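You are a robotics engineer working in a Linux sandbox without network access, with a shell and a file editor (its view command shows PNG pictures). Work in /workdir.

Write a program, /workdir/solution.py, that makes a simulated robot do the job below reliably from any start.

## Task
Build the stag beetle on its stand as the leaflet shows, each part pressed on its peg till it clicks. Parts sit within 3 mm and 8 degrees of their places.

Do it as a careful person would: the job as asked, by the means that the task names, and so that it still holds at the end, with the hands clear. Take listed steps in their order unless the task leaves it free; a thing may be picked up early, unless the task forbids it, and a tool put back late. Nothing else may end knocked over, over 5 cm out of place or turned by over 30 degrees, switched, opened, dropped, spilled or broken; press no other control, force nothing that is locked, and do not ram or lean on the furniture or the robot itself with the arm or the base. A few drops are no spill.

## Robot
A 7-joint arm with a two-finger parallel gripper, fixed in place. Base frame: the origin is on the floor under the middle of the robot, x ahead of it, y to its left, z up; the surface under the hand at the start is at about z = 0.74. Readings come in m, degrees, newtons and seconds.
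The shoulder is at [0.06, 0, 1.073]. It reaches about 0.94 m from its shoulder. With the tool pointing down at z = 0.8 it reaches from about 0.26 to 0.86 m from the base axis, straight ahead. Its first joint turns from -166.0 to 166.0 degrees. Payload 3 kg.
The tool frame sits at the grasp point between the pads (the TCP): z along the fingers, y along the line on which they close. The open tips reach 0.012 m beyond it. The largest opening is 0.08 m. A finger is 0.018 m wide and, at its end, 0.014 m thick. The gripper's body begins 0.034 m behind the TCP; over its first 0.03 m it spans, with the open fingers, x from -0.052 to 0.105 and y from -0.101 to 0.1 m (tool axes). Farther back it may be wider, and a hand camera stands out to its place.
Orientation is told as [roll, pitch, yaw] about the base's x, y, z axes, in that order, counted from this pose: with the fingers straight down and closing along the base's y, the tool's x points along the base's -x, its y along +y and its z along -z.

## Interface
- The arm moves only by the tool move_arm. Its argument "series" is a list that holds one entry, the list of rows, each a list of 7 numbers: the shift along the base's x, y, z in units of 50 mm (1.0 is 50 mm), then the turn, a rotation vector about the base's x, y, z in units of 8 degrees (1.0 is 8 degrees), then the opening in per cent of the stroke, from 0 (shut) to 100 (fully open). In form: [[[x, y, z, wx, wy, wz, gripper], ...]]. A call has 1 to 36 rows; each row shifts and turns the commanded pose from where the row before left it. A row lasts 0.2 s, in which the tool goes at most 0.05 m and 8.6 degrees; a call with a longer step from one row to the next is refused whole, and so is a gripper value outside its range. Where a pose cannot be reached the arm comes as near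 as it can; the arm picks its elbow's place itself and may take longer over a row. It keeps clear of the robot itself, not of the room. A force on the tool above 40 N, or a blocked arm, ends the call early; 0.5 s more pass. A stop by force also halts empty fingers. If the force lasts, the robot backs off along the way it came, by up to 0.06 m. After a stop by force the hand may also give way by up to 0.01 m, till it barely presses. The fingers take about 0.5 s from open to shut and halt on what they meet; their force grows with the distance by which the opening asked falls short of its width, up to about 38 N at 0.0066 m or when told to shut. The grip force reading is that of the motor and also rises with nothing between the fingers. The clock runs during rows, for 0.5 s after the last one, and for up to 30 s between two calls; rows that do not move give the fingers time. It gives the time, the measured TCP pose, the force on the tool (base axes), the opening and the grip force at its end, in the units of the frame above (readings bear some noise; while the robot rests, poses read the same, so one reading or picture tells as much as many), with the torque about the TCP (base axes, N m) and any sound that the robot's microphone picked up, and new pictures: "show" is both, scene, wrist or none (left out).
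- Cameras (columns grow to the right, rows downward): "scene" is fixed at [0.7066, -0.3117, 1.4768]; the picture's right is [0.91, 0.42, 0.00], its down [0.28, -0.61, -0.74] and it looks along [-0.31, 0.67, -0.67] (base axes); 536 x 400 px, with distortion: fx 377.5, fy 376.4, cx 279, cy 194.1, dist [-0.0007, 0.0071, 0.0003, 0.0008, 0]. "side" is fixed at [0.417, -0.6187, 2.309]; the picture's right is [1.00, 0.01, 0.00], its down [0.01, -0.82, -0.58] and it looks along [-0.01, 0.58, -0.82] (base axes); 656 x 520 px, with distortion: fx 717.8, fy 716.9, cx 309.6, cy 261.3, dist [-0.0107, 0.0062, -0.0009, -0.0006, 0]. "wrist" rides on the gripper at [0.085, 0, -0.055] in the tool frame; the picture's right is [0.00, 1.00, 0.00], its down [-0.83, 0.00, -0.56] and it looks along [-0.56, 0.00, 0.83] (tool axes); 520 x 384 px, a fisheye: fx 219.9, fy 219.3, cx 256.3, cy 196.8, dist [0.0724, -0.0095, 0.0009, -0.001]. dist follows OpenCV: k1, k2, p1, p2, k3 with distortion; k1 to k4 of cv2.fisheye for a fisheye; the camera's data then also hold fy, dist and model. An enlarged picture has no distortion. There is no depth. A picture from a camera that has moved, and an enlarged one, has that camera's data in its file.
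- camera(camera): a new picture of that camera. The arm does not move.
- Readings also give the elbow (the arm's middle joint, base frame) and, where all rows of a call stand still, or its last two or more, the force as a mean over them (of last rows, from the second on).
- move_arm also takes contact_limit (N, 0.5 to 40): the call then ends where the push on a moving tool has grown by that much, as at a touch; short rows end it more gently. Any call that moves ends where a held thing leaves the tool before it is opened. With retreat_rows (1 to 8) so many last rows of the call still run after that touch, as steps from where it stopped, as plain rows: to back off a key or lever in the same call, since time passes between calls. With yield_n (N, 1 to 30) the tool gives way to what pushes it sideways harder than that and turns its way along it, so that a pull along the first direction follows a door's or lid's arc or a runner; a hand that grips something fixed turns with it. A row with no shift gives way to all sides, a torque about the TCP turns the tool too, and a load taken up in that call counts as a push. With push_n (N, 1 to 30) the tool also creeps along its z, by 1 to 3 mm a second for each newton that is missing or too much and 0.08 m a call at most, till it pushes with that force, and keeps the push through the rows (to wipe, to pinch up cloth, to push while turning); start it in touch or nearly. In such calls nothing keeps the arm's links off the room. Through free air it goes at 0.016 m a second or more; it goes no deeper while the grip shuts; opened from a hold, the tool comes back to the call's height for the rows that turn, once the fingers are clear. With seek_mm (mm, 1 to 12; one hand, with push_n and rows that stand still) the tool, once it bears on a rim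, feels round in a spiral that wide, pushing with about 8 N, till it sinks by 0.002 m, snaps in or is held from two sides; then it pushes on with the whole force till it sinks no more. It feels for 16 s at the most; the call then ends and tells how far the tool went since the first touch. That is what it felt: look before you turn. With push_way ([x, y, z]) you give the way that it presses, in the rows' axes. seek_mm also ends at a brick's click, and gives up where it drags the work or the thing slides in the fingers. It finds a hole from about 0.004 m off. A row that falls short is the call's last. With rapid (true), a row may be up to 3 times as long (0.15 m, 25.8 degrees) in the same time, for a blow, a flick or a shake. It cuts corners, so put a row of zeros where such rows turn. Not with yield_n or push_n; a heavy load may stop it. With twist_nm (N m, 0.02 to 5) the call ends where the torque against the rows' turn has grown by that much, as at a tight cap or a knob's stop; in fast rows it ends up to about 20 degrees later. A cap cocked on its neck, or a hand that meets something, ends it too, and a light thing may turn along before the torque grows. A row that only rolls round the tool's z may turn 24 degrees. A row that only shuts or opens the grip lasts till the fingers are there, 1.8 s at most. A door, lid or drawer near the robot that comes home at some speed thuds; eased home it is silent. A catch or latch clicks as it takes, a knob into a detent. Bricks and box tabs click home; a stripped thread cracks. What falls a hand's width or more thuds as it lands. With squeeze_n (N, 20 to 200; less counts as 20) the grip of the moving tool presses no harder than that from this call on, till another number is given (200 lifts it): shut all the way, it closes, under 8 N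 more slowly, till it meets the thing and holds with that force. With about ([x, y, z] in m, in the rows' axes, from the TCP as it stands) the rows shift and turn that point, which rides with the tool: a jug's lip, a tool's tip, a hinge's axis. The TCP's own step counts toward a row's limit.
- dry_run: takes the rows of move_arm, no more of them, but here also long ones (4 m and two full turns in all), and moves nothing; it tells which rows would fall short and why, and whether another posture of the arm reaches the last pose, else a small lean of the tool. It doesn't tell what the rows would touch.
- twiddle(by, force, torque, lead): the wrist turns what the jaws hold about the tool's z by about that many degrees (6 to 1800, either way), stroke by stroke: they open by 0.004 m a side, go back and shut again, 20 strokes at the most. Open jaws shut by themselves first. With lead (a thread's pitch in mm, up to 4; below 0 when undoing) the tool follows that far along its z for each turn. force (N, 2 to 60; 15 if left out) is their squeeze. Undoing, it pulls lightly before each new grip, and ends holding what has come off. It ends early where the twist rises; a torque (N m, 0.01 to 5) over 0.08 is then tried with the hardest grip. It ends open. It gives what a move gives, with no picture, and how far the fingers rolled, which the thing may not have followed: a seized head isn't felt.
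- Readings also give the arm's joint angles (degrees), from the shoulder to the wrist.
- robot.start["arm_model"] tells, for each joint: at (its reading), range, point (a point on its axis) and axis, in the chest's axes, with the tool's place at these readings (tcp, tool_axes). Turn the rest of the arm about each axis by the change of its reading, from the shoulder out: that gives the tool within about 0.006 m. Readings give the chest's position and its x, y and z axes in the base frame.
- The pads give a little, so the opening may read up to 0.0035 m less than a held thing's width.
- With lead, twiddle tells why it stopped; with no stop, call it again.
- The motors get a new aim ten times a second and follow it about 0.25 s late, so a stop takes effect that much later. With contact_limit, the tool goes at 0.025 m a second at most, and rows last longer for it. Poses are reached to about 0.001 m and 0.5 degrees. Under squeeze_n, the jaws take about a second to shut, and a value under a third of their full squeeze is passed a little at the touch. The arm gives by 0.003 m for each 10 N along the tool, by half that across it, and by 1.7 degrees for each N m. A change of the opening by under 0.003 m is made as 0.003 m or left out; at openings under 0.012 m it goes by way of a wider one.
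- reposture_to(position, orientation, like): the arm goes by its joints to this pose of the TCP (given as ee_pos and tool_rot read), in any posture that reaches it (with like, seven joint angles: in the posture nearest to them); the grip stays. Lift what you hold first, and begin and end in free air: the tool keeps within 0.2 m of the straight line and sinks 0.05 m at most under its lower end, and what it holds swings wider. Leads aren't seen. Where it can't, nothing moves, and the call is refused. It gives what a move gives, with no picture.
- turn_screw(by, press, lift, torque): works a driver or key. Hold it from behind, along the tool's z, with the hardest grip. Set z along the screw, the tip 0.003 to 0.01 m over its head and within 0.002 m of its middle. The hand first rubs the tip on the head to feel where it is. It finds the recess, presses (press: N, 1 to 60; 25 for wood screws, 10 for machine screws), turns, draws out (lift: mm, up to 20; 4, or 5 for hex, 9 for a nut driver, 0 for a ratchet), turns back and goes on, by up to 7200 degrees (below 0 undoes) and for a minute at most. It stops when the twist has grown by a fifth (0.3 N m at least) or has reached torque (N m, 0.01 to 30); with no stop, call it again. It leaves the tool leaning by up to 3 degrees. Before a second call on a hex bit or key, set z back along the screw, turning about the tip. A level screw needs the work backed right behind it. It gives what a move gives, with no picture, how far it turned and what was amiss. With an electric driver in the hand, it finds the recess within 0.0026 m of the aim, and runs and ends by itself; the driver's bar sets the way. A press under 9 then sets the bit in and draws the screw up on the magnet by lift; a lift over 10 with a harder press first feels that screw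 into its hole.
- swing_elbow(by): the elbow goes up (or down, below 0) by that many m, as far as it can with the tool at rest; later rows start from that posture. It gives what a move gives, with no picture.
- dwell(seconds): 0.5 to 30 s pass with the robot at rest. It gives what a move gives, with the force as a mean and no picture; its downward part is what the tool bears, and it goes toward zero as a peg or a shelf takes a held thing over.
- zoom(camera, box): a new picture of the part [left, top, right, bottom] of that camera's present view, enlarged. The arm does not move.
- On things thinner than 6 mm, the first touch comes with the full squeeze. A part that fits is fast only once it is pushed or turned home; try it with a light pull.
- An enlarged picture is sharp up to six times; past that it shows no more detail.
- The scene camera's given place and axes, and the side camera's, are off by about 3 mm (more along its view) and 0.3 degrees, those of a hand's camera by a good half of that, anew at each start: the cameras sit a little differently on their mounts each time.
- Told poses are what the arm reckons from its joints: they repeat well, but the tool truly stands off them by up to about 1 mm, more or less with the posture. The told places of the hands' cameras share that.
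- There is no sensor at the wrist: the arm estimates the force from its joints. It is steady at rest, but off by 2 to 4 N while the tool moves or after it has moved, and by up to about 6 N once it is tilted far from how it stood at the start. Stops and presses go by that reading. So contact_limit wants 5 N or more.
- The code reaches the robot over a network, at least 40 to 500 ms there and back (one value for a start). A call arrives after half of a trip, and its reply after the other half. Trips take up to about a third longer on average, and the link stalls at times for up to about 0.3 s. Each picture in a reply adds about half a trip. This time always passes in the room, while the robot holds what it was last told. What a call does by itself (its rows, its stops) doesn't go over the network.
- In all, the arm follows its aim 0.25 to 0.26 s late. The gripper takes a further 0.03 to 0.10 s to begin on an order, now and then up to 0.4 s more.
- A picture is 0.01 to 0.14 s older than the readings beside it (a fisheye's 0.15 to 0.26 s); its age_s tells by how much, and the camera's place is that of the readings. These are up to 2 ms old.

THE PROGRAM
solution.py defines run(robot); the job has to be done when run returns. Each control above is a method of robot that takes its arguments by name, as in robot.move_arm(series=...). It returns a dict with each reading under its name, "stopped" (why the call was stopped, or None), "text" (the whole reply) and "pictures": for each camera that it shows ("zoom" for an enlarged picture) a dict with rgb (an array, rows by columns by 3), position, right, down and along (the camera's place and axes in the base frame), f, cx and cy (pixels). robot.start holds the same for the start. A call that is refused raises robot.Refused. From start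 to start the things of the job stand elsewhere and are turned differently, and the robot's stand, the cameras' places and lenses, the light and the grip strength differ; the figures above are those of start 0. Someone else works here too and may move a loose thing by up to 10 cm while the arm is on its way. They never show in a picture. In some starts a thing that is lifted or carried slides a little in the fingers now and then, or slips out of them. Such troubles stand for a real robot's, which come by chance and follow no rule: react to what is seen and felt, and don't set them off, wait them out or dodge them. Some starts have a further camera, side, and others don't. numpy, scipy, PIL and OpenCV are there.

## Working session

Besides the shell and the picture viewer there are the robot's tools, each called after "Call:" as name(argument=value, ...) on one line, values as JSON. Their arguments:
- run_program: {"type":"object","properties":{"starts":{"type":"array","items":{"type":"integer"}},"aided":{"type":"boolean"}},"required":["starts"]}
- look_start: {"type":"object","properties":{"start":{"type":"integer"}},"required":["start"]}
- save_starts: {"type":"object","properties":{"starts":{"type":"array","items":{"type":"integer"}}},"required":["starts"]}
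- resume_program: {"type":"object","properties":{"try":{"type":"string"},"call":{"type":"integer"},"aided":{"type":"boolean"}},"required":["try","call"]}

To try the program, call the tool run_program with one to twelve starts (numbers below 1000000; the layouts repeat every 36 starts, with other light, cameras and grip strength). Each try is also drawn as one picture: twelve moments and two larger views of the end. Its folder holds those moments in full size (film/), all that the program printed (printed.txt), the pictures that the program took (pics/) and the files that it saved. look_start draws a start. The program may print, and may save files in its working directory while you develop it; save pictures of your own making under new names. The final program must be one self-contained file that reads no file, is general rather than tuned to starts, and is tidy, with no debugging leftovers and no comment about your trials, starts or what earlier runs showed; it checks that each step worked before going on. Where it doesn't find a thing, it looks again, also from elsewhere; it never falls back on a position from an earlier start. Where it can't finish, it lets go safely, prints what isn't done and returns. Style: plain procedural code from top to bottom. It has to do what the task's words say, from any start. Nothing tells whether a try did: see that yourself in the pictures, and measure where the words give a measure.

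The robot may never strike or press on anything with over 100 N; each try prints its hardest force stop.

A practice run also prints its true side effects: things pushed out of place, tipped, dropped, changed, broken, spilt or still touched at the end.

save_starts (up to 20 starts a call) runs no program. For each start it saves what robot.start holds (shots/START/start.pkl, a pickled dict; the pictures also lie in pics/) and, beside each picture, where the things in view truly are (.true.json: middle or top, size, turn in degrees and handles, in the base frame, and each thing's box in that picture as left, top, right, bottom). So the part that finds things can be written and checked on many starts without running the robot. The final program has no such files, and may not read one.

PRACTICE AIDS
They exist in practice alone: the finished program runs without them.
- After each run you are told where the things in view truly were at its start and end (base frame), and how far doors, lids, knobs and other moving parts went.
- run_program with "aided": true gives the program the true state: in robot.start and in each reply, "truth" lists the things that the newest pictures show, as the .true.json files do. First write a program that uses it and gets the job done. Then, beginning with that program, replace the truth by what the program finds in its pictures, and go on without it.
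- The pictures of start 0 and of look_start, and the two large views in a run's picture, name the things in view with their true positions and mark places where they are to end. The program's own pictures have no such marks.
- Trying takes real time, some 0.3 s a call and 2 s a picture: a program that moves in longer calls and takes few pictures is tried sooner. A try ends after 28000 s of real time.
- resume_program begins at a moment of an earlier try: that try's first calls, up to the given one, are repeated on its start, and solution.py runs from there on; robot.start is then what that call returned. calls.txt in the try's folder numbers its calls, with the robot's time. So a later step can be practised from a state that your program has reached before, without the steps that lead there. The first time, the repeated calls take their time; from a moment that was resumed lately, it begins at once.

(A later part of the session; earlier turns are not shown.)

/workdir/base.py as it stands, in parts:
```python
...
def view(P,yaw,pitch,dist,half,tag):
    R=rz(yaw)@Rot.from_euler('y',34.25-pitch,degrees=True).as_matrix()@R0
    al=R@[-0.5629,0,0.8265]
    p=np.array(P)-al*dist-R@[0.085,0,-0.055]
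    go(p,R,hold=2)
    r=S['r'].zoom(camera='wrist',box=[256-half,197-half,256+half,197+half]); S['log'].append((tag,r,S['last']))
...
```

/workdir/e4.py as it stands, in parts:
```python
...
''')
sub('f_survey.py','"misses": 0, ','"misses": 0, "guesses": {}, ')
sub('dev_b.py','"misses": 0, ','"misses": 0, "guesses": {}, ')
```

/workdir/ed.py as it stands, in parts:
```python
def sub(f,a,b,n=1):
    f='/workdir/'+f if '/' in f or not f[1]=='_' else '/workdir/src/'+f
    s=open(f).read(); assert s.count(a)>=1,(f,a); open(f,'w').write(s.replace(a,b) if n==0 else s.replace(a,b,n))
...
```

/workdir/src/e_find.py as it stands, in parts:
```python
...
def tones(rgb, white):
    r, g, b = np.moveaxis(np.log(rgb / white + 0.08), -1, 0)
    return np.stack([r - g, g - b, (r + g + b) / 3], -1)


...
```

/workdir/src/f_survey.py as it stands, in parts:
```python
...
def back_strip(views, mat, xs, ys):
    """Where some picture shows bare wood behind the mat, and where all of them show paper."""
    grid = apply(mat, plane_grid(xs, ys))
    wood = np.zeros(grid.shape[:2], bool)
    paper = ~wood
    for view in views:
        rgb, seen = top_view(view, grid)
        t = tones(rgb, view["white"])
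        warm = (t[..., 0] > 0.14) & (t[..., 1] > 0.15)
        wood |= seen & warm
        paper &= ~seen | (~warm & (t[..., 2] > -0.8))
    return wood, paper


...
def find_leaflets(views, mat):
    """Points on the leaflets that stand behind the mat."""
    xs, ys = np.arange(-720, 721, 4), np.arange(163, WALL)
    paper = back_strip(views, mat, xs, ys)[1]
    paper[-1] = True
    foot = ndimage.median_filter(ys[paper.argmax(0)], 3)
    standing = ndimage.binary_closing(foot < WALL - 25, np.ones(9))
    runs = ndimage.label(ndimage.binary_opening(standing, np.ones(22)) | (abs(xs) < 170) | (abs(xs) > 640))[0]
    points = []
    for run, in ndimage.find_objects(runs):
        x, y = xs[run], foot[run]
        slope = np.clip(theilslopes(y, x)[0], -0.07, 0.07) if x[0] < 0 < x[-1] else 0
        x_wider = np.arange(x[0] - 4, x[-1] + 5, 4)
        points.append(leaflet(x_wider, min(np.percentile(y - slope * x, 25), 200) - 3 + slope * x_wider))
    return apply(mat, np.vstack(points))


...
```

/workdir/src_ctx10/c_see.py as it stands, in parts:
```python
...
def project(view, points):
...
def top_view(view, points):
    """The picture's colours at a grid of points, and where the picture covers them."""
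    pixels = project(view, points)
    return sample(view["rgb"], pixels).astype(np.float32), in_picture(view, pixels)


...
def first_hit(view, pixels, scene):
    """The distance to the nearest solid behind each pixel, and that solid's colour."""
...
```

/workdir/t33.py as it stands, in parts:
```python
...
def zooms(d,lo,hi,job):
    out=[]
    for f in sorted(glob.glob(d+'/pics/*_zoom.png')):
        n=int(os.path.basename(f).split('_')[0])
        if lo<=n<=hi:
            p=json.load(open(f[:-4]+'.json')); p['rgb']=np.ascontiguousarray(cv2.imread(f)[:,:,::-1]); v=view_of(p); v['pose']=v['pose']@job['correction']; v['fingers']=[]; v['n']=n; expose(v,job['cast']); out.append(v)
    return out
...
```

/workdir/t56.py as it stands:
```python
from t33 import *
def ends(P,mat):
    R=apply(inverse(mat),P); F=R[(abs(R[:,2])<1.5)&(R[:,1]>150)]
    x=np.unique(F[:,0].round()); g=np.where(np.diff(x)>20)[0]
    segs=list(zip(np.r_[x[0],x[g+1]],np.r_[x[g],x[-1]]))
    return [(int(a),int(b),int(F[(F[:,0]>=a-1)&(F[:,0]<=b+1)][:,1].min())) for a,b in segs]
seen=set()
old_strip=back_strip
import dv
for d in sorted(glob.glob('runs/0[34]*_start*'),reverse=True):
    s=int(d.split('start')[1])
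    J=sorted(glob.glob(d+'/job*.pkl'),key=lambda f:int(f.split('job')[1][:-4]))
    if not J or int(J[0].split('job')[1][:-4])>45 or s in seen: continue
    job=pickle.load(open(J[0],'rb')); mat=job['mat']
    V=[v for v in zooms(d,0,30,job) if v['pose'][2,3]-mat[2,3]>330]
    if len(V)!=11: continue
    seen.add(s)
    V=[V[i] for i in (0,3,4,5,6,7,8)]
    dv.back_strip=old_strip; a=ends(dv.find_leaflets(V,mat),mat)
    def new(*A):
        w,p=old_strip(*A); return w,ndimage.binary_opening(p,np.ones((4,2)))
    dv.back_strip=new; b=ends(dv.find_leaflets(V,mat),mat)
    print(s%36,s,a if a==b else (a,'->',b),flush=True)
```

View /workdir/v/a.png

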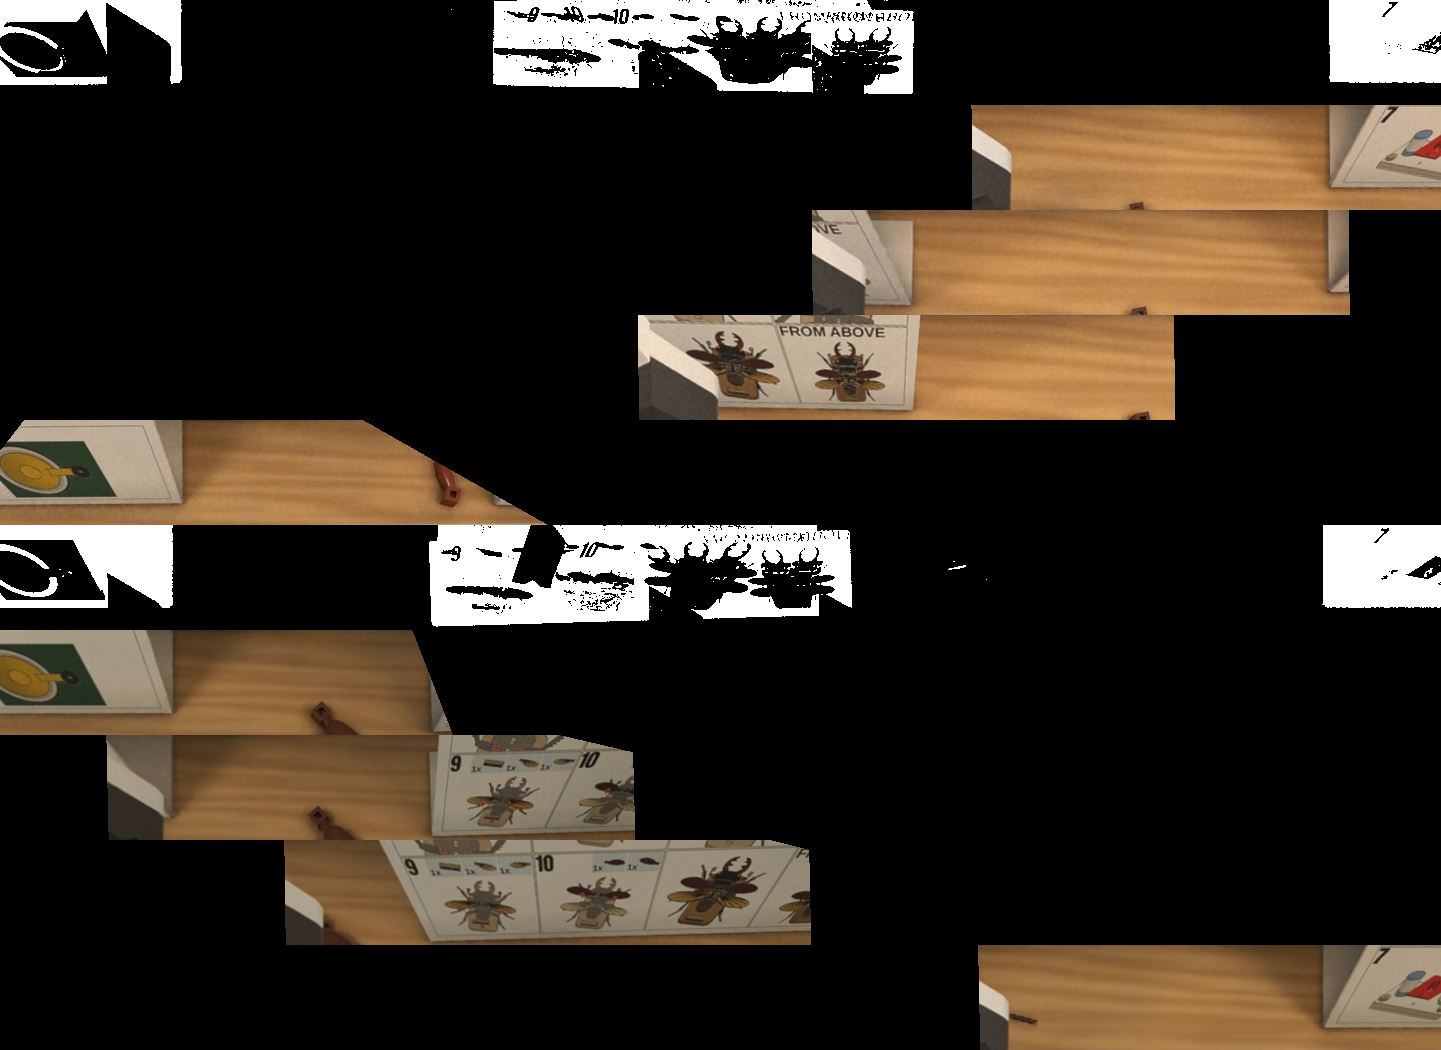

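```bash
cd /workdir && cat src/a_geom.py src/c_see.py
```

```text
"""Builds the stag beetle on its stand. Lengths are in mm, angles in degrees, poses are 4x4 matrices."""
from contextlib import suppress
from itertools import product

import cv2
import numpy as np
from scipy import ndimage
from scipy.interpolate import CubicSpline
from scipy.spatial import ConvexHull, KDTree
from scipy.spatial.transform import Rotation
from scipy.stats import theilslopes


# ---------------------------------------------------------------- poses

def pose(x=0.0, y=0.0, z=0.0, yaw=0.0):
    c, s = np.cos(np.radians(yaw)), np.sin(np.radians(yaw))
    return np.array([[c, -s, 0, x], [s, c, 0, y], [0, 0, 1, z], [0, 0, 0, 1.0]])


def twist(shift=(0, 0, 0), turn=(0, 0, 0)):
    T = pose(*shift)
    T[:3, :3] = cv2.Rodrigues(np.radians(np.asarray(turn, float)))[0]
    return T


def inverse(T):
    return np.linalg.inv(T)


def apply(T, points):
    return np.asarray(points, float) @ T[:3, :3].T + T[:3, 3]


def rotation_of(T):
    return Rotation.from_matrix(T[:3, :3]).as_rotvec(degrees=True)


def yaw_of(T):
    return np.degrees(np.arctan2(T[1, 0] - T[0, 1], T[0, 0] + T[1, 1]))


def tilt_of(T):
    return np.degrees(np.arccos(np.clip(T[2, 2], -1, 1)))


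def raised(T, dz):
    return pose(0, 0, dz) @ T


def backed(T, distance):
    """A tool pose drawn back as steeply as it can be with the pads staying in their planes."""
    up = (0, 0, 1) - T[2, 1] * T[:3, 1]
    return pose(*distance * up / np.linalg.norm(up)) @ T


def wrap(angle):
    return (angle + 180) % 360 - 180


DOWN = np.diag([-1.0, 1.0, -1.0, 1.0])


def hand_pose(x, y, z, yaw, lean=0.0, roll=0.0):
    """Fingers down, the camera behind them as seen along yaw; lean tips the wrist ahead."""
    return pose(x, y, z, yaw) @ twist(turn=(roll, 0, 0)) @ twist(turn=(0, lean, 0)) @ DOWN


def fingers_down(T):
    return hand_pose(*T[:3, 3], yaw_of(T @ DOWN))


# ---------------------------------------------------------------- cameras

def view_of(picture):
    """A picture with its camera's told pose, and a softened copy in which edges are sought."""
    view = dict(picture)
    u, _, v = np.linalg.svd(np.array([picture["right"], picture["down"], picture["along"]]).T)
    view["pose"] = pose(*np.array(picture["position"]) * 1000)
    view["pose"][:3, :3] = u @ v
    view["soft"] = np.sqrt(cv2.GaussianBlur(picture["rgb"].astype(np.float32), (0, 0), 0.8) + 25)
    return view


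def project(view, points):
    q = apply(inverse(view["pose"]), points)
    if view.get("model") == "fisheye":
        r = np.hypot(q[..., 0], q[..., 1]) + 1e-9
        a = np.arctan2(r, q[..., 2])
        scale = a * np.polyval(list(view["dist"])[3::-1] + [1], a * a) / r
    else:
        scale = 1 / np.maximum(q[..., 2], 1)
    return q[..., :2] * (scale * view["f"])[..., None] + (view["cx"], view["cy"])


def rays(view, pixels):
    way = np.c_[(pixels - (view["cx"], view["cy"])) / view["f"], np.ones(len(pixels))]
    return way / np.linalg.norm(way, axis=1, keepdims=True) @ view["pose"][:3, :3].T


def ground_behind(view, pixels, mat):
    """The places (x, y) in the mat's plane and frame that lie behind the pixels."""
    way, eye = rays(view, pixels), view["pose"][:3, 3]
    return apply(inverse(mat), eye + way * ((mat[2, 3] - eye[2]) / np.minimum(way[:, 2], -0.3))[:, None])[:, :2]


def in_picture(view, pixels, border=0):
    return ((pixels >= border) & (pixels < np.array(view["rgb"].shape[1::-1]) - 1 - border)).all(-1)


def sample(image, pixels):
    pixels = pixels.astype(np.float32)
    return cv2.remap(image, pixels[..., 0], pixels[..., 1], cv2.INTER_LINEAR, borderMode=cv2.BORDER_REPLICATE)


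def plane_grid(xs, ys, z=0.0):
    x, y = np.meshgrid(xs, ys)
    return np.stack([x, y, np.full(x.shape, z)], -1)


def top_view(view, points):
    """The picture's colours at a grid of points, and where the picture covers them."""
    pixels = project(view, points)
    return sample(view["rgb"], pixels).astype(np.float32), in_picture(view, pixels)


def find_mat(pictures):
    """The pose of the pale mat with wood around it: x along the table, y towards the wall."""
    x, y = np.meshgrid(np.arange(-480, 481, 6), np.arange(-186, 241, 6))
    inner = (abs(x) < 420) & (abs(y) < 150)
    rim = inner & ((abs(x) > 390) | (abs(y) > 120))
    strips = ((abs(x) > 436) & (abs(x) < 452) & (abs(y) < 160)) | ((y < -164) & (y > -178))
    back = (y > 166) & ((abs(x) > 240) | (y < 178))
    pattern = (strips / strips.sum() + back / back.sum() - rim / rim.sum() - inner / inner.sum()).astype(np.float32)
    views = [view_of(pictures[name]) for name in ("scene", "wrist")]
    grid = plane_grid(np.arange(-1000, 1000, 6), np.arange(100, 1050, 6))
    best = (-np.inf, None)
    for yaw in range(-200, 21, 2):
        frame = pose(0, 0, TABLE, yaw)
        points, total = apply(frame, grid), 0
        for view in views:
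            rgb, seen = top_view(view, points)
            way = points - view["pose"][:3, 3]
            seen &= way @ view["pose"][:3, 2] > 0.35 * np.linalg.norm(way, axis=-1)
            if seen.any():
                warm = np.log((rgb[..., 0] + 10) / (rgb[..., 2] + 10))
                wood = np.clip((warm - np.percentile(warm[seen], 25)) / 0.5, 0, 1)
                total = total + cv2.matchTemplate(np.where(seen, wood - 0.3, 0).astype(np.float32), pattern,
                                                  cv2.TM_CCORR)
        if np.ndim(total):
            _, score, _, (u, v) = cv2.minMaxLoc(total)
            if score > best[0]:
                best = (score, frame @ pose(*grid[v, u] + (480, 186, 0)))
    return best[1]


# ---------------------------------------------------------------- fitting shapes to pictures
# A scene is a list of (shape name, pose).

# Log of red over green, log of green over blue and log brightness, against the mat; then the hue's tolerance.
PAINTS = {"black": (0.09, 0.01, -1.0, 0.1), "brown": (0.19, 0.05, -0.75, 0.07), "rust": (0.42, 0.11, -0.85, 0.11),
          "wood": (0.26, 0.3, -0.3, 0.07), "amber": (0.25, 0.48, -0.22, 0.1), "yellow": (0.17, 0.56, -0.1, 0.14),
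          "red": (0.78, 0.04, -0.55, 0.2), "blue": (-0.22, -0.43, -0.45, 0.17), "green": (-0.43, 0.4, -0.65, 0.18),
          "white": (0.08, 0.02, -0.1, 0.1), "label": (0.15, 0.5, -0.1, 0.16), "orange": (0.34, 0.74, -0.26, 0.17),
          "ochre": (0.4, 0.41, -0.84, 0.09), "tan": (0.22, 0.38, -0.22, 0.09)}
# Other looks of the glossy paints, which depend on the light that they mirror.
SHEENS = {"rust": [(0.58, 0.2, -0.85, 0.1), (0.38, 0.01, -0.45, 0.08), (0.23, -0.03, -0.25, 0.06)],
          "brown": [(0.24, 0.1, -0.8, 0.06)], "yellow": [(0.19, 0.76, -0.12, 0.14)]}
ROUND_WEIGHT = 0.15
BRIGHTNESS = {"": -0.15, **{colour: paint[2] for colour, paint in PAINTS.items()}}


def first_hit(view, pixels, scene):
    """The distance to the nearest solid behind each pixel, and that solid's colour."""
    depth, colours = np.full(len(pixels), np.inf), np.full(len(pixels), "", "U6")
    ways = rays(view, pixels)
    for name, T in scene:
        eye, way = apply(inverse(T), view["pose"][:3, 3]), ways @ T[:3, :3]
        for s in SHAPES[name]:
            off = s["middle"] - eye
            near = np.flatnonzero(off @ off - (way @ off) ** 2 < s["radius"] ** 2)
            if len(near):
                slope = way[near] @ s["planes"][:, :3].T + 1e-12
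                reach = -(s["planes"][:, :3] @ eye + s["planes"][:, 3]) / slope
                enter = np.where(slope < 0, reach, 0).max(1)
                hit = (enter < np.where(slope > 0, reach, np.inf).min(1)) & (enter < depth[near])
                depth[near[hit]], colours[near[hit]] = enter[hit], s["colour"]
    return depth, colours


def outline(view, name, T, others=(), step=3.0):
    """Points of the shape where the picture should show an edge, their normals, and their kinds.

    A kind is whether the picture gets brighter along the normal, and whether the edge is of a block or a peg.
    """
    points, normals, colours, square = [], [], [], []
    for s in SHAPES[name]:
        pixels = project(view, apply(T, s["corners"]))
        if (pixels.max(0) < 0).any() or (pixels.min(0) > view["rgb"].shape[1::-1]).any():
            continue
        a = cv2.convexHull(pixels.astype(np.float32), returnPoints=False)[:, 0]
        b = np.roll(a, -1)
        side = pixels[b] - pixels[a]
        length = np.linalg.norm(side, axis=1) + 1e-9
        ends = np.cumsum(length)
        along = np.arange(step / 2, min(ends[-1], 6000), step)
        k = np.searchsorted(ends, along)
        share = (1 - (ends[k] - along) / length[k])[:, None]
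        points += list(s["corners"][a[k]] * (1 - share) + s["corners"][b[k]] * share)
        normals += list(side[k, ::-1] * (1, -1) / length[k, None])
        colours += [s["colour"]] * len(k)
        square += [s["square"]] * len(k)
    points, normals, colours = np.reshape(points, (-1, 3)), np.reshape(normals, (-1, 2)), np.array(colours, "U6")
    placed = apply(T, points)
    pixels, distance = project(view, placed), np.linalg.norm(placed - view["pose"][:3, 3], axis=1)
    depth, beyond = first_hit(view, pixels + normals * (0.4 * view["f"] / distance)[:, None], [(name, T), *others])
    keep = (depth > distance - 1.5) & (beyond != colours) & (colours != "wood") & in_picture(view, pixels, 4)
    rise = np.array([BRIGHTNESS.get(b, np.nan) - BRIGHTNESS.get(a, np.nan) for a, b in zip(colours, beyond)])
    return points[keep], normals[keep], np.c_[1 * (rise > 0.42) - (rise < -0.42), square][keep]


def edge_strength(view, pixels, normals, kinds, offsets):
    """The colour step across each outline point's normal, at offsets half a pixel apart."""
    if not len(pixels):
        return np.zeros((0, len(offsets)))
    offsets = np.r_[offsets[0] - 0.5, offsets, offsets[-1] + 0.5]
    line = pixels[:, None] + normals[:, None] * offsets[None, :, None]
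    aside = (normals[:, ::-1] * (1.5, -1.5))[:, None]
    profile = (sample(view["soft"], line) + sample(view["soft"], line + aside) + sample(view["soft"], line - aside)) / 3
    step = profile[:, 2:] - profile[:, :-2]
    return np.linalg.norm(step, axis=2) * (step.sum(2) * kinds[:, :1] >= 0)


def nearest_edges(view, name, T, others, radius):
    """Outline points, their normals, the pixels of the edges near them, and their weights (0 with no edge)."""
    points, normals, kinds = outline(view, name, T, others)
    pixels = project(view, apply(T, points))
    offsets = np.arange(-radius - 0.5, radius + 0.6, 0.5)
    strength = edge_strength(view, pixels, normals, kinds, offsets)
    k = np.clip((strength * np.exp(-0.8 * (offsets / radius) ** 2)).argmax(1), 1, len(offsets) - 2)
    rows = np.arange(len(k))
    for _ in range(2):
        k = np.clip(k + np.argmax([strength[rows, k + d] for d in (-1, 0, 1)], axis=0) - 1, 1, len(offsets) - 2)
    before, peak, after = (strength[rows, k + d] for d in (-1, 0, 1))
    offset = offsets[k] + 0.5 * np.clip(0.5 * (before - after) / np.minimum(before - 2 * peak + after, -1e-6), -1, 1)
    found = (peak >= np.maximum(before, after)) & (peak > 0.25)
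    return points, normals, pixels + normals * offset[:, None], found * np.where(kinds[:, 1], 1, ROUND_WEIGHT)


def rough_alignment(setup, spread):
    """Tries many values of the unknowns, each up to its spread from zero, for the most outline on edges."""
    x = np.zeros(len(spread))
    outlines = [outline(*item, 5.0) for item in setup(x)]

    def offsets(x):
        return np.concatenate([(project(view, apply(T, points)) * normals).sum(1)
                               for (view, _, T, _), (points, normals, _) in zip(setup(x), outlines)])

    slopes = np.stack([(offsets(d) - offsets(x)) / 1e-3 for d in 1e-3 * np.eye(len(x))], 1)
    if not len(slopes):
        return x
    reach = int(np.clip(np.percentile(abs(slopes) @ spread, 90), 3, 70))
    strength = np.vstack([edge_strength(view, project(view, apply(T, points)), normals, kinds,
                                        np.arange(-reach, reach + 0.1, 0.5))
                          for (view, _, T, _), (points, normals, kinds) in zip(setup(x), outlines)])
    chance, weight = np.random.default_rng(0), 1 + 2 * np.vstack([kinds[:, 1:] for _, _, kinds in outlines])
    for scale in (1, 0.4, 0.15):
        votes = ndimage.gaussian_filter1d(weight * strength / (strength + 2), 0.16 * reach * scale)
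        tries = x + chance.uniform(-scale, scale, (1500, len(x))) * spread
        k = np.clip(2 * (tries @ slopes.T + reach) + 0.5, 0, 4 * reach).astype(int)
        x = tries[votes[np.arange(len(votes)), k].sum(1).argmax()]
    return x


def align(setup, spread, radii, search=None):
    """Finds the unknowns, each about its spread from zero, that put the outlines on the edges.

    setup(unknowns) gives a list of (view, shape name, pose, other things in the scene).
    """
    spread = np.asarray(spread, float)
    x = rough_alignment(setup, np.asarray(search, float)) if search else np.zeros(len(spread))
    for radius in radii:
        matches = [nearest_edges(*item, radius) for item in setup(x)]

        def misses(x):
            return np.concatenate([((project(view, apply(T, points)) - edges) * normals).sum(1)
                                   for (view, _, T, _), (points, normals, edges, _) in zip(setup(x), matches)])

        miss, trust = misses(x), np.concatenate([match[3] for match in matches])
        slopes = np.stack([(misses(x + d) - miss) / 1e-3 for d in 1e-3 * np.eye(len(x))], 1)
        step = np.zeros(len(x))
        for softness in (0.6, 0.4, 0.3, 0.3):
            weight = trust / (1 + ((miss + slopes @ step) / (softness * radius)) ** 2) ** 2 / radius ** 2
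            step = -np.linalg.solve(slopes.T @ (slopes * weight[:, None]) + np.diag(spread ** -2),
                                    slopes.T @ (weight * miss) + x / spread ** 2)
        x = x + step
    return x
```

```bash
cd /workdir && cat src/d_arm.py src/e_find.py
```

```text
# ---------------------------------------------------------------- reach and room

TABLE = 740.0
SHOULDER = np.array([60.0, 0.0, 1073.0])
UPPER_ARM, FOREARM = 326.6, 392.8

# Boxes in the tool frame, as (x0, x1, y0, y1, z0, z1).
HAND = [(-19, 19, -101, 101, -70, -34), (-25, 25, -104, 104, -125, -70), (-33, 33, -90, 90, -145, -98),
        (-33, 33, -55, 55, -100, -70), (-52, -19, -17, 17, -80, -36), (72, 110, -14, 14, -85, -47),
        (25, 75, -6, 6, -100, -62), (-46, 46, -22, 22, -280, -100), (-22, 22, -46, 46, -280, -100),
        (-37, 37, -37, 37, -280, -100)]


def posture(T):
    """With the elbow up: the wrist's centre, its distance from the shoulder, and the last joint's angle.

    The distance is infinite where the hand would have to bend back beyond the forearm's line.
    """
    flange, down = apply(T, (0, 0, -207)), T[:3, 2]
    forearm = flange - SHOULDER
    for _ in range(3):
        out = forearm - (forearm @ down) * down
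        out /= np.linalg.norm(out)
        wrist = flange - 88 * out
        span = np.linalg.norm(wrist - SHOULDER)
        line = (wrist - SHOULDER) / span
        up = np.array([0, 0, 1.0]) - line[2] * line
        bend = np.arccos(np.clip((FOREARM ** 2 + span ** 2 - UPPER_ARM ** 2) / (2 * FOREARM * span), -1, 1)) - 0.21
        forearm = np.cos(bend) * line - np.sin(bend) * up / np.linalg.norm(up)
        if forearm @ out < 0.1:
            span = np.inf
            break
    return wrist, span, wrap(np.degrees(np.arctan2(out @ T[:3, 1], -out @ T[:3, 0])) + 45) - 45


def reachable(T):
    _, span, last_joint = posture(T)
    return 208 < span < 706 and -203 < last_joint < 113


def box_gap(points, box):
    """The least distance of the points from a box; below zero where one is inside."""
    if not len(points):
        return np.inf
    low, high = np.array(box[0::2]), np.array(box[1::2])
    out = np.maximum(low - points, points - high)
    gap = out.max(1)
    close = gap < gap.min() * 1.5
    return gap.min() if gap.min() <= 0 else np.linalg.norm(np.maximum(out[close], 0), axis=1).min()


def box_corners(boxes):
    return np.array([(x, y, z) for b in boxes for x in b[0:2] for y in b[2:4] for z in b[4:6]], float)


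HAND_CORNERS = box_corners(HAND)


def finger_boxes(narrowest, widest):
    """The room that the fingers take between two openings."""
    a, b = narrowest / 2, widest / 2
    right = [(-9, 9, a, b + 14, -6, 12), (-10, 10, a, b + 20, -14, -6), (-11, 11, a, b + 26, -34, -14)]
    return right + [(x0, x1, -y1, -y0, z0, z1) for x0, x1, y0, y1, z0, z1 in right]


def things_as_points(job, without=()):
    return np.vstack([np.zeros((0, 3))] + [apply(T, SURFACES[name]) for name, T in job["poses"].items()
                                           if name not in without])


def obstacles(job, without=()):
    return np.vstack([things_as_points(job, without), job["room"]])


def near(points, middle, radius):
    return points[(abs(points[:, 0] - middle[0]) < radius) & (abs(points[:, 1] - middle[1]) < radius)]


def hand_gap(job, T, points):
    """How far the hand and the wrist keep from the points, the wall and the table."""
    mat, wrist = job["mat"], posture(T)[0]
    corners = apply(T, HAND_CORNERS)
    points = points[points[:, 2] > min(corners[:, 2].min() - 25, wrist[2] - 90)]
    local = apply(inverse(T), near(points, apply(T, (0, 0, -120)), 230))
    local = local[(abs(local[:, :2]) < 135).all(1) & (local[:, 2] < -5) & (local[:, 2] > -310)]
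    return min(min(box_gap(local, box) for box in HAND),
               np.linalg.norm((near(points, wrist, 140) - wrist) * (1, 1, 1.5), axis=1).min(initial=140) - 105,
               job["wall"] - apply(inverse(mat), corners)[:, 1].max(),
               job["wall"] - apply(inverse(mat), wrist)[1] - 105,
               min(corners[:, 2].min() + 3, wrist[2] - 70) - mat[2, 3])


def boxes_gap(job, T, boxes, points):
    """How far boxes in the tool frame keep from the points and the wall."""
    corners = apply(T, box_corners(boxes))
    points = points[((points > corners.min(0) - 20) & (points < corners.max(0) + 20)).all(1)]
    local = apply(inverse(T), points)
    return min(20, *(box_gap(local, box) for box in boxes),
               job["wall"] - apply(inverse(job["mat"]), corners)[:, 1].max())


def has_room(job, T, narrowest, widest, points):
    fingers = finger_boxes(narrowest, widest)
    beside = points[points[:, 2] > apply(T, box_corners(fingers))[:, 2].min() + 1]
    return boxes_gap(job, T, fingers, beside) > 0 and hand_gap(job, T, points) > 1


# ---------------------------------------------------------------- moving

def note(job, reply):
    T = pose(*np.array(reply["ee_pos"]) * 1000)
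    T[:3, :3] = Rotation.from_euler("xyz", reply["tool_rot"], degrees=True).as_matrix()
    job["tool"], job["width"], job["joints"] = T @ DOWN, reply["grip_width"] * 1000, reply["joint angles"]
    job["force"] = np.array(reply.get("mean force", reply["wrist_force"]))
    job["clicked"] |= "snap" in str(reply.get("heard", ""))


def between(A, B, step):
    """Poses from A to B, turning the way that the last joint allows."""
    ends = []
    for T in (A, B):
        upright = T @ DOWN
        yaw = yaw_of(upright)
        turned = np.degrees(np.arctan2(T[1, 3], T[0, 3] - SHOULDER[0])) - posture(T)[2]
        ends.append(np.r_[T[:3, 3], turned + wrap(yaw - turned), rotation_of(upright @ pose(yaw=-yaw))])
    a, b = ends
    n = int(np.ceil(max(np.linalg.norm((b - a)[:3]) / step, np.linalg.norm((b - a)[3:]) / 7.5)))
    return [twist(v[:3], v[4:]) @ pose(yaw=v[3]) @ DOWN for v in np.linspace(a, b, n + 1)[1:]]


def move(job, targets, opening=None, rest=0, step=30.0, **options):
    """Goes through the poses and rests some rows. Tells whether nothing stopped the arm."""
    if opening is not None:
        job["opening"] = float(np.clip(opening, 0, 80))
    path = [job["aim"]]
    for target in targets:
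        path += between(path[-1], target, step)
    path += path[-1:] * max(rest, len(path) == 1)
    rows = [[*map(float, (b - a)[:3, 3] / 50), *map(float, rotation_of(b @ inverse(a)) / 8), job["opening"] / 0.8]
            for a, b in zip(path, path[1:])]
    for first in range(0, len(rows), 36):
        reply = job["robot"].move_arm(series=[rows[first:first + 36]], **options)
        note(job, reply)
        if reply["stopped"] or "out of reach" in reply["text"]:
            job["aim"] = job["tool"]
            return False
    job["aim"] = path[-1]
    return True


def led(job, T):
    """The pose to ask for so that the tool, which trails its aim a little, comes to T."""
    return pose(*np.clip((job["aim"] - job["tool"])[:3, 3], (-3, -3, -4), 3)) @ T


def hug_ground(way, gap, under):
    """The way with each pose as low as leaves room there and at the poses next to it, under or over what juts out."""
    heights = []
    for T in way:
        levels = TABLE + np.arange(6, 151, 6)
        wanted = min(gap(raised(T, levels[-1] - T[2, 3])) - 6, 15)
        change = next((z for z in (levels if under else levels[::-1])
                       if (gap(raised(T, z - T[2, 3])) > wanted) == under), levels[0])
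        heights.append(change if under else change + 6)
    return [raised(T, z - T[2, 3]) for T, z in zip(way, ndimage.maximum_filter1d(heights, 3))]


def travel(job, target, opening=None, rest=2):
    """Goes to a pose by the shortest of a few routes that keeps clear of everything; with a part, low and gently."""
    points = np.vstack([things_as_points(job, [job["held"]])[::4], job["room"]])
    boxes, tree = finger_boxes(0, max(job["width"], opening or 0)), KDTree(points)

    def gap(T):
        least = min(hand_gap(job, T, points), boxes_gap(job, T, boxes, points), 3 * (712 - posture(T)[1]))
        if job["held"]:
            load = apply(T @ job["in hand"], SURFACES[job["held"]][::6])
            free = min(tree.query(load, distance_upper_bound=20)[0].min(), load[:, 2].min() - job["mat"][2, 3])
            least = min(least, 1.7 * (free - 2), job["wall"] - apply(inverse(job["mat"]), load)[:, 1].max())
        return least

    def inwards(T, height, inset):
        x, y, z = apply(inverse(job["mat"]), T[:3, 3])
        place = apply(job["mat"], (np.clip(x, inset - 520, 520 - inset), min(y, 220 - inset), max(z, height)))
        return pose(*place - T[:3, 3]) @ (fingers_down(T) if inset > 130 else T)

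    def poses_along(route, step):
        return [T for a, b in zip([job["aim"]] + route, route) for T in between(a, b, step)]

    if posture(target)[1] > 712 or not has_room(job, target, 0, job["width"] if opening is None else opening, points):
        return False
    first, last = gap(job["aim"]) - 1, gap(target) - 1
    ends = [fingers_down(raised(T, 40)) if tilt_of(T @ DOWN) > 52 else T for T in (job["aim"], target)]

    def routes():
        for height, inset in [(0, 0), (0, 130), (0, 220), (110, 0), (110, 130), (130, 220), (200, 130), (200, 260),
                              (300, 260)]:
            route = [ends[0], *(inwards(T, height, inset) for T in ends if height + inset), ends[1], target]
            if job["held"] and not height:
                for under in (True, False):
                    yield hug_ground([job["aim"]] + poses_along(route, 15), gap, under) + [target]
            elif height or not inset:
                yield route

    best = (-np.inf, None)
    for route in routes():
        way, share = poses_along(route, 20), np.inf
        for k, T in enumerate(way):
            wanted = min(15, first + 2 * max(k - 2, 0), last + 2 * max(len(way) - k - 4, 0))
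            share = min(share, 1 + (gap(T) - wanted) / max(wanted - 2, 2))
            if share <= best[0]:
                break
        if share > best[0]:
            best = (share, route)
        if share >= (0.5 if job["held"] else 1):
            break
    arrived = best[0] > 0 and move(job, best[1], opening, rest, 18 if job["held"] else 30)
    job["aim"] = job["tool"]
    return arrived


def home_pose(job):
    """A pose high over the front of the mat."""
    heading = np.degrees(np.arctan2(job["mat"][1, 3], job["mat"][0, 3]))
    return pose(yaw=heading) @ hand_pose(460, 0, TABLE + 260, 45)


def straighten_arm(job):
    """Brings the elbow back into the plane of the arm if it has strayed far out of it."""
    home = home_pose(job)
    if abs(job["joints"][2]) > 65 and (travel(job, home) or travel(job, home)):
        yaw = float(yaw_of(home @ DOWN))
        with suppress(job["robot"].Refused):
            note(job, job["robot"].reposture_to(position=(home[:3, 3] / 1000).tolist(), orientation=[0, 0, yaw],
                                                like=[yaw - 45, 0, 0, 140, 0, 50, -45]))
            job["aim"] = job["tool"]


def wrist_view(job, T):
    return {**job["lens"], "pose": T @ job["mount"]}


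def disc(middle, radius):
    ring = np.radians(np.arange(0, 360, 30))
    return middle + radius * np.c_[np.cos(ring), np.sin(ring), 0 * ring]


def photograph(job, points):
    """An enlarged picture from the hand's camera of the part of its view that holds the points."""
    pixels = project(wrist_view(job, job["tool"]), points)
    size = np.array(job["lens"]["rgb"].shape[1::-1])
    middle, half = (pixels.max(0) + pixels.min(0)) / 2, np.clip(np.ptp(pixels, axis=0) / 2, 44, 160)
    middle = np.clip(middle, 44, size - 44)
    box = np.r_[np.maximum(middle - half, 0), np.minimum(middle + half, size)]
    reply = job["robot"].zoom(camera="wrist", box=[int(v) for v in box])
    job["clicked"] |= "snap" in str(reply.get("heard", ""))
    view = view_of(reply["pictures"]["zoom"])
    view["pose"] = view["pose"] @ job["correction"]
    view["fingers"] = [("finger", job["tool"] @ pose(yaw=yaw) @ pose(y=job["width"] / 2)) for yaw in (0, 180)]
    view["fingers"].append(("palm", job["tool"]))
    expose(view, job["cast"])
    return view


def look_at(job, point, radius, distance, yaw=None, slant=0.0):
    """Photographs a disc around a point from as near to straight above as there is room for."""
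    straighten_arm(job)
    mat, yaw = job["mat"], yaw_of(job["aim"] @ DOWN) if yaw is None else yaw
    inward = np.r_[SHOULDER[:2] - point[:2], 0]
    sides = [inward / np.linalg.norm(inward), -mat[:3, 1]]
    half_angle = np.degrees(np.arctan(radius / distance))
    choices = []
    for turn in range(-180, 180, 20):
        for lean in (-10, 0, 10, 18, 26):
            T = hand_pose(0, 0, 0, yaw + turn, lean)
            eye = (T @ job["mount"])[:3, 3]
            for off in (0, 10, 20, 30, 40):
                for side in sides[:1 + (off > 0)]:
                    way = side * np.tan(np.radians(off)) + (0, 0, 1)
                    way = way - pose(yaw=yaw + turn)[:3, 0] * np.tan(np.radians(slant))
                    way /= np.linalg.norm(way)
                    x, y, z = -way @ (T @ job["mount"])[:3, :3]
                    if -46 + half_angle < np.degrees(np.arctan2(y, z)) < 13 - half_angle * 0.7 and abs(x) < 0.5:
                        cost = off + 0.12 * abs(turn) + 0.1 * abs(lean) + 10 * np.hypot(x, y)
                        choices.append((cost, pose(*point + way * distance - eye) @ T))
    points = np.vstack([things_as_points(job, [job["held"]])[::4], job["room"]])
    tries = 0
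    for _, T in sorted(choices, key=lambda c: c[0]):
        if (reachable(T) and hand_gap(job, T, points) > 20
                and boxes_gap(job, T, finger_boxes(0, 80), points) > 12):
            if travel(job, T):
                return photograph(job, disc(point, radius))
            tries += 1
            if tries == 4:
                break
    return None


# ---------------------------------------------------------------- recognising parts

# The darkness of the words STAG BEETLE, in cells 1 mm wide and 2 mm high.
LETTERING = ["26353447351482115433411265461472332732332562447100273230",
             "26762149113568149113311176472482401934100560038000193400",
             "34363148225117526435611175373472242832411561047224273240"]


def tones(rgb, white):
    r, g, b = np.moveaxis(np.log(rgb / white + 0.08), -1, 0)
    return np.stack([r - g, g - b, (r + g + b) / 3], -1)


def expose(view, cast):
    """Notes the colour that the mat has in this picture, going by the mat and the wood in it."""
    rgb = cv2.resize(view["rgb"], None, fx=0.2, fy=0.2, interpolation=cv2.INTER_AREA).reshape(-1, 3)
    view["white"] = cast * np.percentile(rgb.mean(1), 80)
    for _ in range(2):
        t = tones(rgb, view["white"])
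        level = np.r_[t[(abs(t[:, :2]) < 0.045).all(1), 2] - 0.08,
                      t[(abs(t[:, :2] - PAINTS["wood"][:2]) < 0.07).all(1), 2] + 0.28]
        if len(level) > 100:
            view["white"] = view["white"] * np.exp(np.percentile(level, 60))


def likeness(t, colour):
    alike = 0.8 * (t[..., 2] > 0.17) if colour == "label" else 0
    for hue_a, hue_b, light, tolerance in [PAINTS[colour], *SHEENS.get(colour, [])]:
        hue = ((t[..., 0] - hue_a) ** 2 + (t[..., 1] - hue_b) ** 2) / tolerance ** 2
        alike = np.maximum(alike, np.exp(-0.5 * hue - 8 * np.maximum(abs(t[..., 2] - light) - 0.2, 0) ** 2))
    return alike


def middle_of(name):
    return (SURFACES[name].max(0) + SURFACES[name].min(0)) / 2


def radius_of(name):
    return np.linalg.norm(SURFACES[name] - middle_of(name), axis=1).max()


def painted_points(view, name, T, others=()):
    """For each colour of the shape, pixels well inside its visible patches."""
    pixels = project(view, apply(T, SURFACES[name]))
    low, high = pixels.min(0).clip(0, 2000), pixels.max(0).clip(1, 2000)
    step = max(np.sqrt(np.prod(high - low)) / 90, 0.5)
    grid = plane_grid(np.arange(low[0], high[0] + step, step), np.arange(low[1], high[1] + step, step))[..., :2]
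    depth, colours = first_hit(view, grid.reshape(-1, 2), [(name, T)])
    colours[first_hit(view, grid.reshape(-1, 2), others)[0] < depth] = ""
    patches = {}
    for colour in sorted(set(colours) & set(PAINTS)):
        patch = (colours.reshape(grid.shape[:2]) == colour) & in_picture(view, grid)
        inside = grid[cv2.erode(patch.astype(np.uint8), np.ones((3, 3)), borderValue=0) > 0]
        if len(inside) > 3:
            patches[colour] = inside
    return patches


def edge_share(view, name, T, others=()):
    """The share of the outline that lies on edges, and the length of outline in view, in mm."""
    scale = view["f"] / np.linalg.norm(apply(T, middle_of(name)) - view["pose"][:3, 3])
    slack = max(0.55 * scale, 1.0)
    points, _, edges, weight = nearest_edges(view, name, T, others, np.ceil(2 * slack))
    miss = np.linalg.norm(project(view, apply(T, points)) - edges, axis=1)
    return np.exp(-0.5 * (miss[weight > 0] / slack) ** 2).sum() / max(len(miss), 1), 3 * len(miss) / scale


def agreement(view, name, T, others=()):
    """How well the picture shows the shape at this pose, from 0 to 1."""
    paint = [likeness(tones(sample(view["rgb"], pixels[None, ::len(pixels) // 500 + 1]), view["white"]), colour).mean()
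             for colour, pixels in painted_points(view, name, T, others).items()]
    if not paint:
        return 0.0
    return edge_share(view, name, T, others)[0] * np.sqrt(np.mean(np.minimum(np.array(paint) / 0.6, 1)))


def settle(views, name, T, others=(), reach=7.0):
    """Fits a shape's place on the table and its turn about the upright, from a pose up to the reach off."""
    middle = pose(*apply(T, middle_of(name)))

    def moved(x):
        return middle @ pose(x[0], x[1], 0, x[2]) @ inverse(middle) @ T

    spread = (reach, reach, reach * 40 / radius_of(name))
    return moved(align(lambda x: [(v, name, moved(x), [*others, *v["fingers"]]) for v in views],
                       spread, (4, 3, 2), spread))


def template(name):
    """The top view as marks: (channel, weight, x, y), where a channel is a colour or an edge's direction."""
    middle = middle_of(name)
    view = {"pose": pose(*middle + (0, 0, 1000)) @ DOWN, "f": 2000.0, "cx": 300, "cy": 300,
            "rgb": np.zeros((600, 600, 3))}
    points, normals, _ = outline(view, name, np.eye(4))
    picked = np.linspace(0, len(points) - 1, 44).astype(int)
    marks = [(np.degrees(np.arctan2(ny, -nx)), 0.5 / 44, *(p - middle)[:2])
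             for p, (nx, ny) in zip(points[picked], normals[picked])]
    patches = painted_points(view, name, np.eye(4))
    for colour, pixels in patches.items():
        n = int(np.clip(np.sqrt(len(pixels)) / 2, 6, 18))
        picked = np.random.default_rng(0).choice(len(pixels), n)
        marks += [(colour, 0.5 / len(patches) / n, (300 - u) / 2, (v - 300) / 2) for u, v in pixels[picked]]
    return marks


def channels(view, points, scene):
    """Maps of each colour's likeness and each edge direction beside the scene, at every second point of a grid."""
    rgb, seen = top_view(view, points)
    pixels = project(view, points[1::3, 1::3])
    hidden = np.isfinite(first_hit(view, pixels.reshape(-1, 2), scene)[0]).reshape(pixels.shape[:2])
    seen &= cv2.resize(hidden.astype(np.uint8), seen.shape[::-1], interpolation=cv2.INTER_NEAREST) == 0
    t = tones(cv2.GaussianBlur(rgb, (0, 0), 0.7), view["white"]).astype(np.float32)
    maps = {colour: cv2.dilate(likeness(t, colour) * seen, np.ones((3, 3))) for colour in PAINTS}
    gx, gy = (cv2.Sobel(t * np.float32([1.5, 1.5, 1]), -1, *d) / 8 for d in ((1, 0), (0, 1)))
    xx, yy, xy = (gx * gx).sum(-1), (gy * gy).sum(-1), (gx * gy).sum(-1)
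    strength, direction = np.clip(np.sqrt(xx + yy) / 0.08 - 0.2, 0, 1) * seen, np.arctan2(2 * xy, xx - yy)
    for k in range(12):
        fits = np.exp(6 * (np.cos(direction - np.radians(30 * k)) - 1))
        maps[k] = cv2.dilate((strength * fits).astype(np.float32), np.ones((4, 4)))
    return {key: np.pad((image[::2, ::2] * 255).astype(np.uint16), 90) for key, image in maps.items()}


def candidates(view, mat, templates, known):
    """For each name, the few (score, pose) at which its top view fits the picture best beside the known things."""
    height, width = view["rgb"].shape[:2]
    ground = ground_behind(view, np.array([(0, 0), (width, 0), (0, height), (width, height)]), mat)
    low, high = np.maximum(ground.min(0), (-680, -230)), np.minimum(ground.max(0), (680, 280))
    found, maps = {name: [] for name in templates}, {}
    if (high - low < 20).any():
        return found
    for name, marks in templates.items():
        level = {"stand": 37, "name plate": 12}.get(name, 18 if name in MIDDLE_PARTS else 7)
        grid = plane_grid(np.arange(low[0], high[0]), np.arange(low[1], high[1]), level)
        if level not in maps:
            maps[level] = channels(view, apply(mat, grid), [*view["fingers"], *known.items()])
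        grid = grid[::2, ::2]
        rows, columns = grid.shape[:2]
        peaks = []
        for yaw in range(0, 360, 5 if radius_of(name) > 45 else 8):
            total = np.zeros((rows, columns), np.uint16)
            spots = 90 + np.round(apply(pose(yaw=yaw), [(*m[2:], 0) for m in marks]) / 2).astype(int)
            for (key, weight, _, _), (u, v, _) in zip(marks, spots):
                key = key if key in PAINTS else round((key + yaw) / 15) % 12
                total += maps[level][key][v:v + rows, u:u + columns] * round(weight * 220)
            for _ in range(2):
                _, score, _, (u, v) = cv2.minMaxLoc(total)
                peaks.append((score / 255 / 220, *grid[v, u, :2], yaw))
                cv2.circle(total, (u, v), 10, 0, -1)
        kept = []
        for peak in sorted(peaks, reverse=True):
            if len(kept) < 4 and all(np.hypot(*np.subtract(peak, k)[1:3]) > 15 or abs(wrap(peak[3] - k[3])) > 25
                                     for k in kept):
                kept.append(peak)
        found[name] = [(score, mat @ pose(x, y, 0, yaw) @ pose(*-middle_of(name)[:2])) for score, x, y, yaw in kept]
    return found


def lettering_match(view, T):
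    """How well the name plate's words read the right way up at this pose, from -1 to 1."""
    label = top_view(view, apply(T, plane_grid(np.arange(-30, 30, 0.25), np.arange(5, -5, -0.25), 15)))[0].sum(-1) + 1
    ink = 1 - label / cv2.morphologyEx(label, cv2.MORPH_CLOSE, np.ones((9, 9)))
    words = np.array([[int(c) for c in row] for row in LETTERING], np.float32).repeat(8, 0).repeat(4, 1)
    return cv2.matchTemplate(cv2.GaussianBlur(ink, (0, 0), 1.5), words, cv2.TM_CCOEFF_NORMED).max()


def readable(views, name, T, least=0.0):
    """The pose, turned about if that makes the name plate's words read the right way up, and at least so well."""
    if name != "name plate" or tilt_of(T) > 20:
        return T
    as_it_is, turned = (max(lettering_match(view, U) for view in views) for U in (T, T @ pose(yaw=180)))
    return T @ pose(yaw=180) if turned > max(as_it_is, least) else T


def overlap(name, T, other, U):
    """Whether two things would lie in the same place."""
    if np.linalg.norm(apply(T, middle_of(name)) - apply(U, middle_of(other))) > radius_of(name) + radius_of(other):
        return False
    a, b = ({*map(tuple, apply(V, SURFACES[n])[:, :2] // 3)} for n, V in ((name, T), (other, U)))
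    return len(a & b) > 0.4 * min(len(a), len(b))


def recognise(views, mat, names, known):
    """The poses of those named things that the pictures show, apart from where the known things lie."""
    rough, templates = {name: [] for name in names}, {name: template(name) for name in names}
    for view in views:
        for name, found in candidates(view, mat, templates, known).items():
            rough[name] += [(score, T, view) for score, T in found]
    rated = []
    for name in names:
        free = [c for c in rough[name] if not any(overlap(name, c[1], *thing) for thing in known.items())]
        for _, T, view in sorted(free, key=lambda c: -c[0])[:8]:
            T = settle([view], name, T)
            rated.append((agreement(view, name, T, view["fingers"]), name, T))
    poses = {}
    for score, name, T in sorted(rated, key=lambda r: -r[0]):
        if score > 0.45 and name not in poses and not any(overlap(name, T, *thing) for thing in poses.items()):
            poses[name] = readable(views, name, T)
    return poses
```

```bash
cd /workdir && python3 - <<'E'
from ed import *
sub('f_survey.py','''        rgb, seen = top_view(view, grid)
        t = tones(rgb, view["white"])
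        warm''','''        rgb, seen = top_view(view, grid)
        seen &= np.isinf(first_hit(view, project(view, grid).reshape(-1, 2), view["fingers"])[0]).reshape(seen.shape)
        t = tones(rgb, view["white"])
        warm''')
sub('f_survey.py','''    paper = back_strip(views, mat, xs, ys)[1]
''','''    paper = ndimage.binary_opening(back_strip(views, mat, xs, ys)[1], np.ones((4, 2)))
''')
sub('f_survey.py','(abs(xs) < 170)','(abs(xs) < 120)')
E
sed -i "s/v\['fingers'\]=\[\]; v\['n'\]=n;/tool=v['pose']@inverse(job['correction'])@inverse(job['mount']); v['fingers']=[('finger',tool@pose(yaw=y)@pose(y=40)) for y in (0,180)]+[('palm',tool)]; v['n']=n;/" t33.py
python3 - <<'E'
s=open('/workdir/t56.py').read()
i=s.index('    dv.back_strip=old_strip')
s=s[:i]+"    t=time.time(); print(s%36,s,ends(find_leaflets(V,mat),mat),round(time.time()-t,1),flush=True)\n"
open('/workdir/t56.py','w').write(s)
E
python3 t56.py
```

```text
25 97 [(-724, -540, 180), (-224, 200, 168), (604, 724, 179)] 0.1
23 95 [(-724, -552, 181), (-196, 232, 162), (592, 724, 179)] 0.1
4 40 [(-724, -544, 181), (-292, 132, 163), (600, 724, 181)] 0.1
3 39 [(-724, -544, 181), (-236, 192, 173), (604, 724, 182)] 0.1
2 38 [(-724, -540, 179), (-212, 212, 174), (608, 724, 179)] 0.1
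1 37 [(-724, -548, 179), (-216, 212, 172), (596, 724, 182)] 0.1
35 107 [(-724, -544, 180), (-240, 188, 161), (600, 724, 181)] 0.1
34 106 [(-724, -548, 180), (-188, 240, 168), (596, 724, 181)] 0.1
33 105 [(-724, -548, 179), (-208, 216, 165), (596, 724, 181)] 0.1
32 104 [(-724, -552, 179), (-200, 224, 166), (596, 724, 180)] 0.1
26 98 [(-724, -548, 180), (-228, 200, 180), (596, 724, 182)] 0.1
24 96 [(-724, -544, 182), (-208, 216, 181), (604, 724, 179)] 0.1
22 94 [(-724, -544, 179), (-232, 196, 182), (600, 724, 180)] 0.1
21 93 [(-724, -548, 178), (-220, 208, 170), (596, 724, 181)] 0.1
20 92 [(-724, -552, 181), (-212, 216, 164), (592, 724, 181)] 0.1
19 91 [(-724, -544, 180), (-216, 212, 163), (600, 724, 181)] 0.1
29 101 [(-724, -552, 181), (-208, 216, 160), (596, 724, 182)] 0.1
28 100 [(-724, -544, 180), (-208, 220, 171), (600, 724, 181)] 0.1
18 90 [(-724, -544, 179), (-208, 216, 181), (600, 724, 180)] 0.1
17 89 [(-724, -548, 179), (-216, 212, 157), (600, 724, 180)] 0.1
15 87 [(-724, -544, 179), (-236, 188, 159), (600, 724, 180)] 0.1
12 84 [(-724, -540, 181), (-204, 220, 181), (604, 724, 180)] 0.1
11 83 [(-724, -540, 180), (-204, 224, 168), (604, 724, 180)] 0.1
14 86 [(-724, -540, 180), (-196, 232, 168), (608, 724, 180)] 0.1
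10 82 [(-724, -548, 181), (-212, 212, 182), (600, 724, 181)] 0.1
9 81 [(-724, -544, 181), (-208, 216, 181), (600, 724, 181)] 0.1
8 80 [(-724, -548, 180), (-172, 252, 166), (600, 724, 182)] 0.1
7 79 [(-724, -536, 179), (-228, 196, 169), (608, 724, 181)] 0.1
6 78 [(-724, -544, 180), (-208, 216, 180), (604, 724, 180)] 0.2
5 77 [(-724, -540, 180), (-176, 252, 162), (604, 724, 179)] 0.1
4 76 [(-724, -544, 180), (-292, 136, 161), (600, 724, 180)] 0.1
3 75 [(-724, -540, 180), (-232, 192, 173), (608, 724, 181)] 0.1
0 72 [(-724, -548, 181), (-208, 216, 159), (600, 724, 180)] 0.1
31 67 [(-724, -548, 179), (-212, 212, 180), (600, 724, 180)] 0.1
27 63 [(-724, -552, 180), (-220, 208, 181), (592, 724, 180)] 0.1
34 70 [(-724, -544, 181), (-180, 244, 168), (604, 724, 182)] 0.1
30 66 [(-724, -548, 180), (-212, 212, 181), (600, 724, 180)] 0.1
16 52 [(-724, -548, 180), (-216, 212, 181), (596, 724, 180)] 0.1
13 49 [(-724, -544, 181), (-208, 216, 181), (600, 724, 180)] 0.1
2 2 [(-724, -540, 180), (-216, 212, 175), (604, 724, 181)] 0.1
1 1 [(-724, -548, 180), (-216, 212, 171), (600, 724, 179)] 0.1
4 4 [(-724, -548, 180), (-296, 132, 163), (600, 724, 181)] 0.1
3 3 [(-724, -544, 180), (-236, 188, 174), (600, 724, 181)] 0.1
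```

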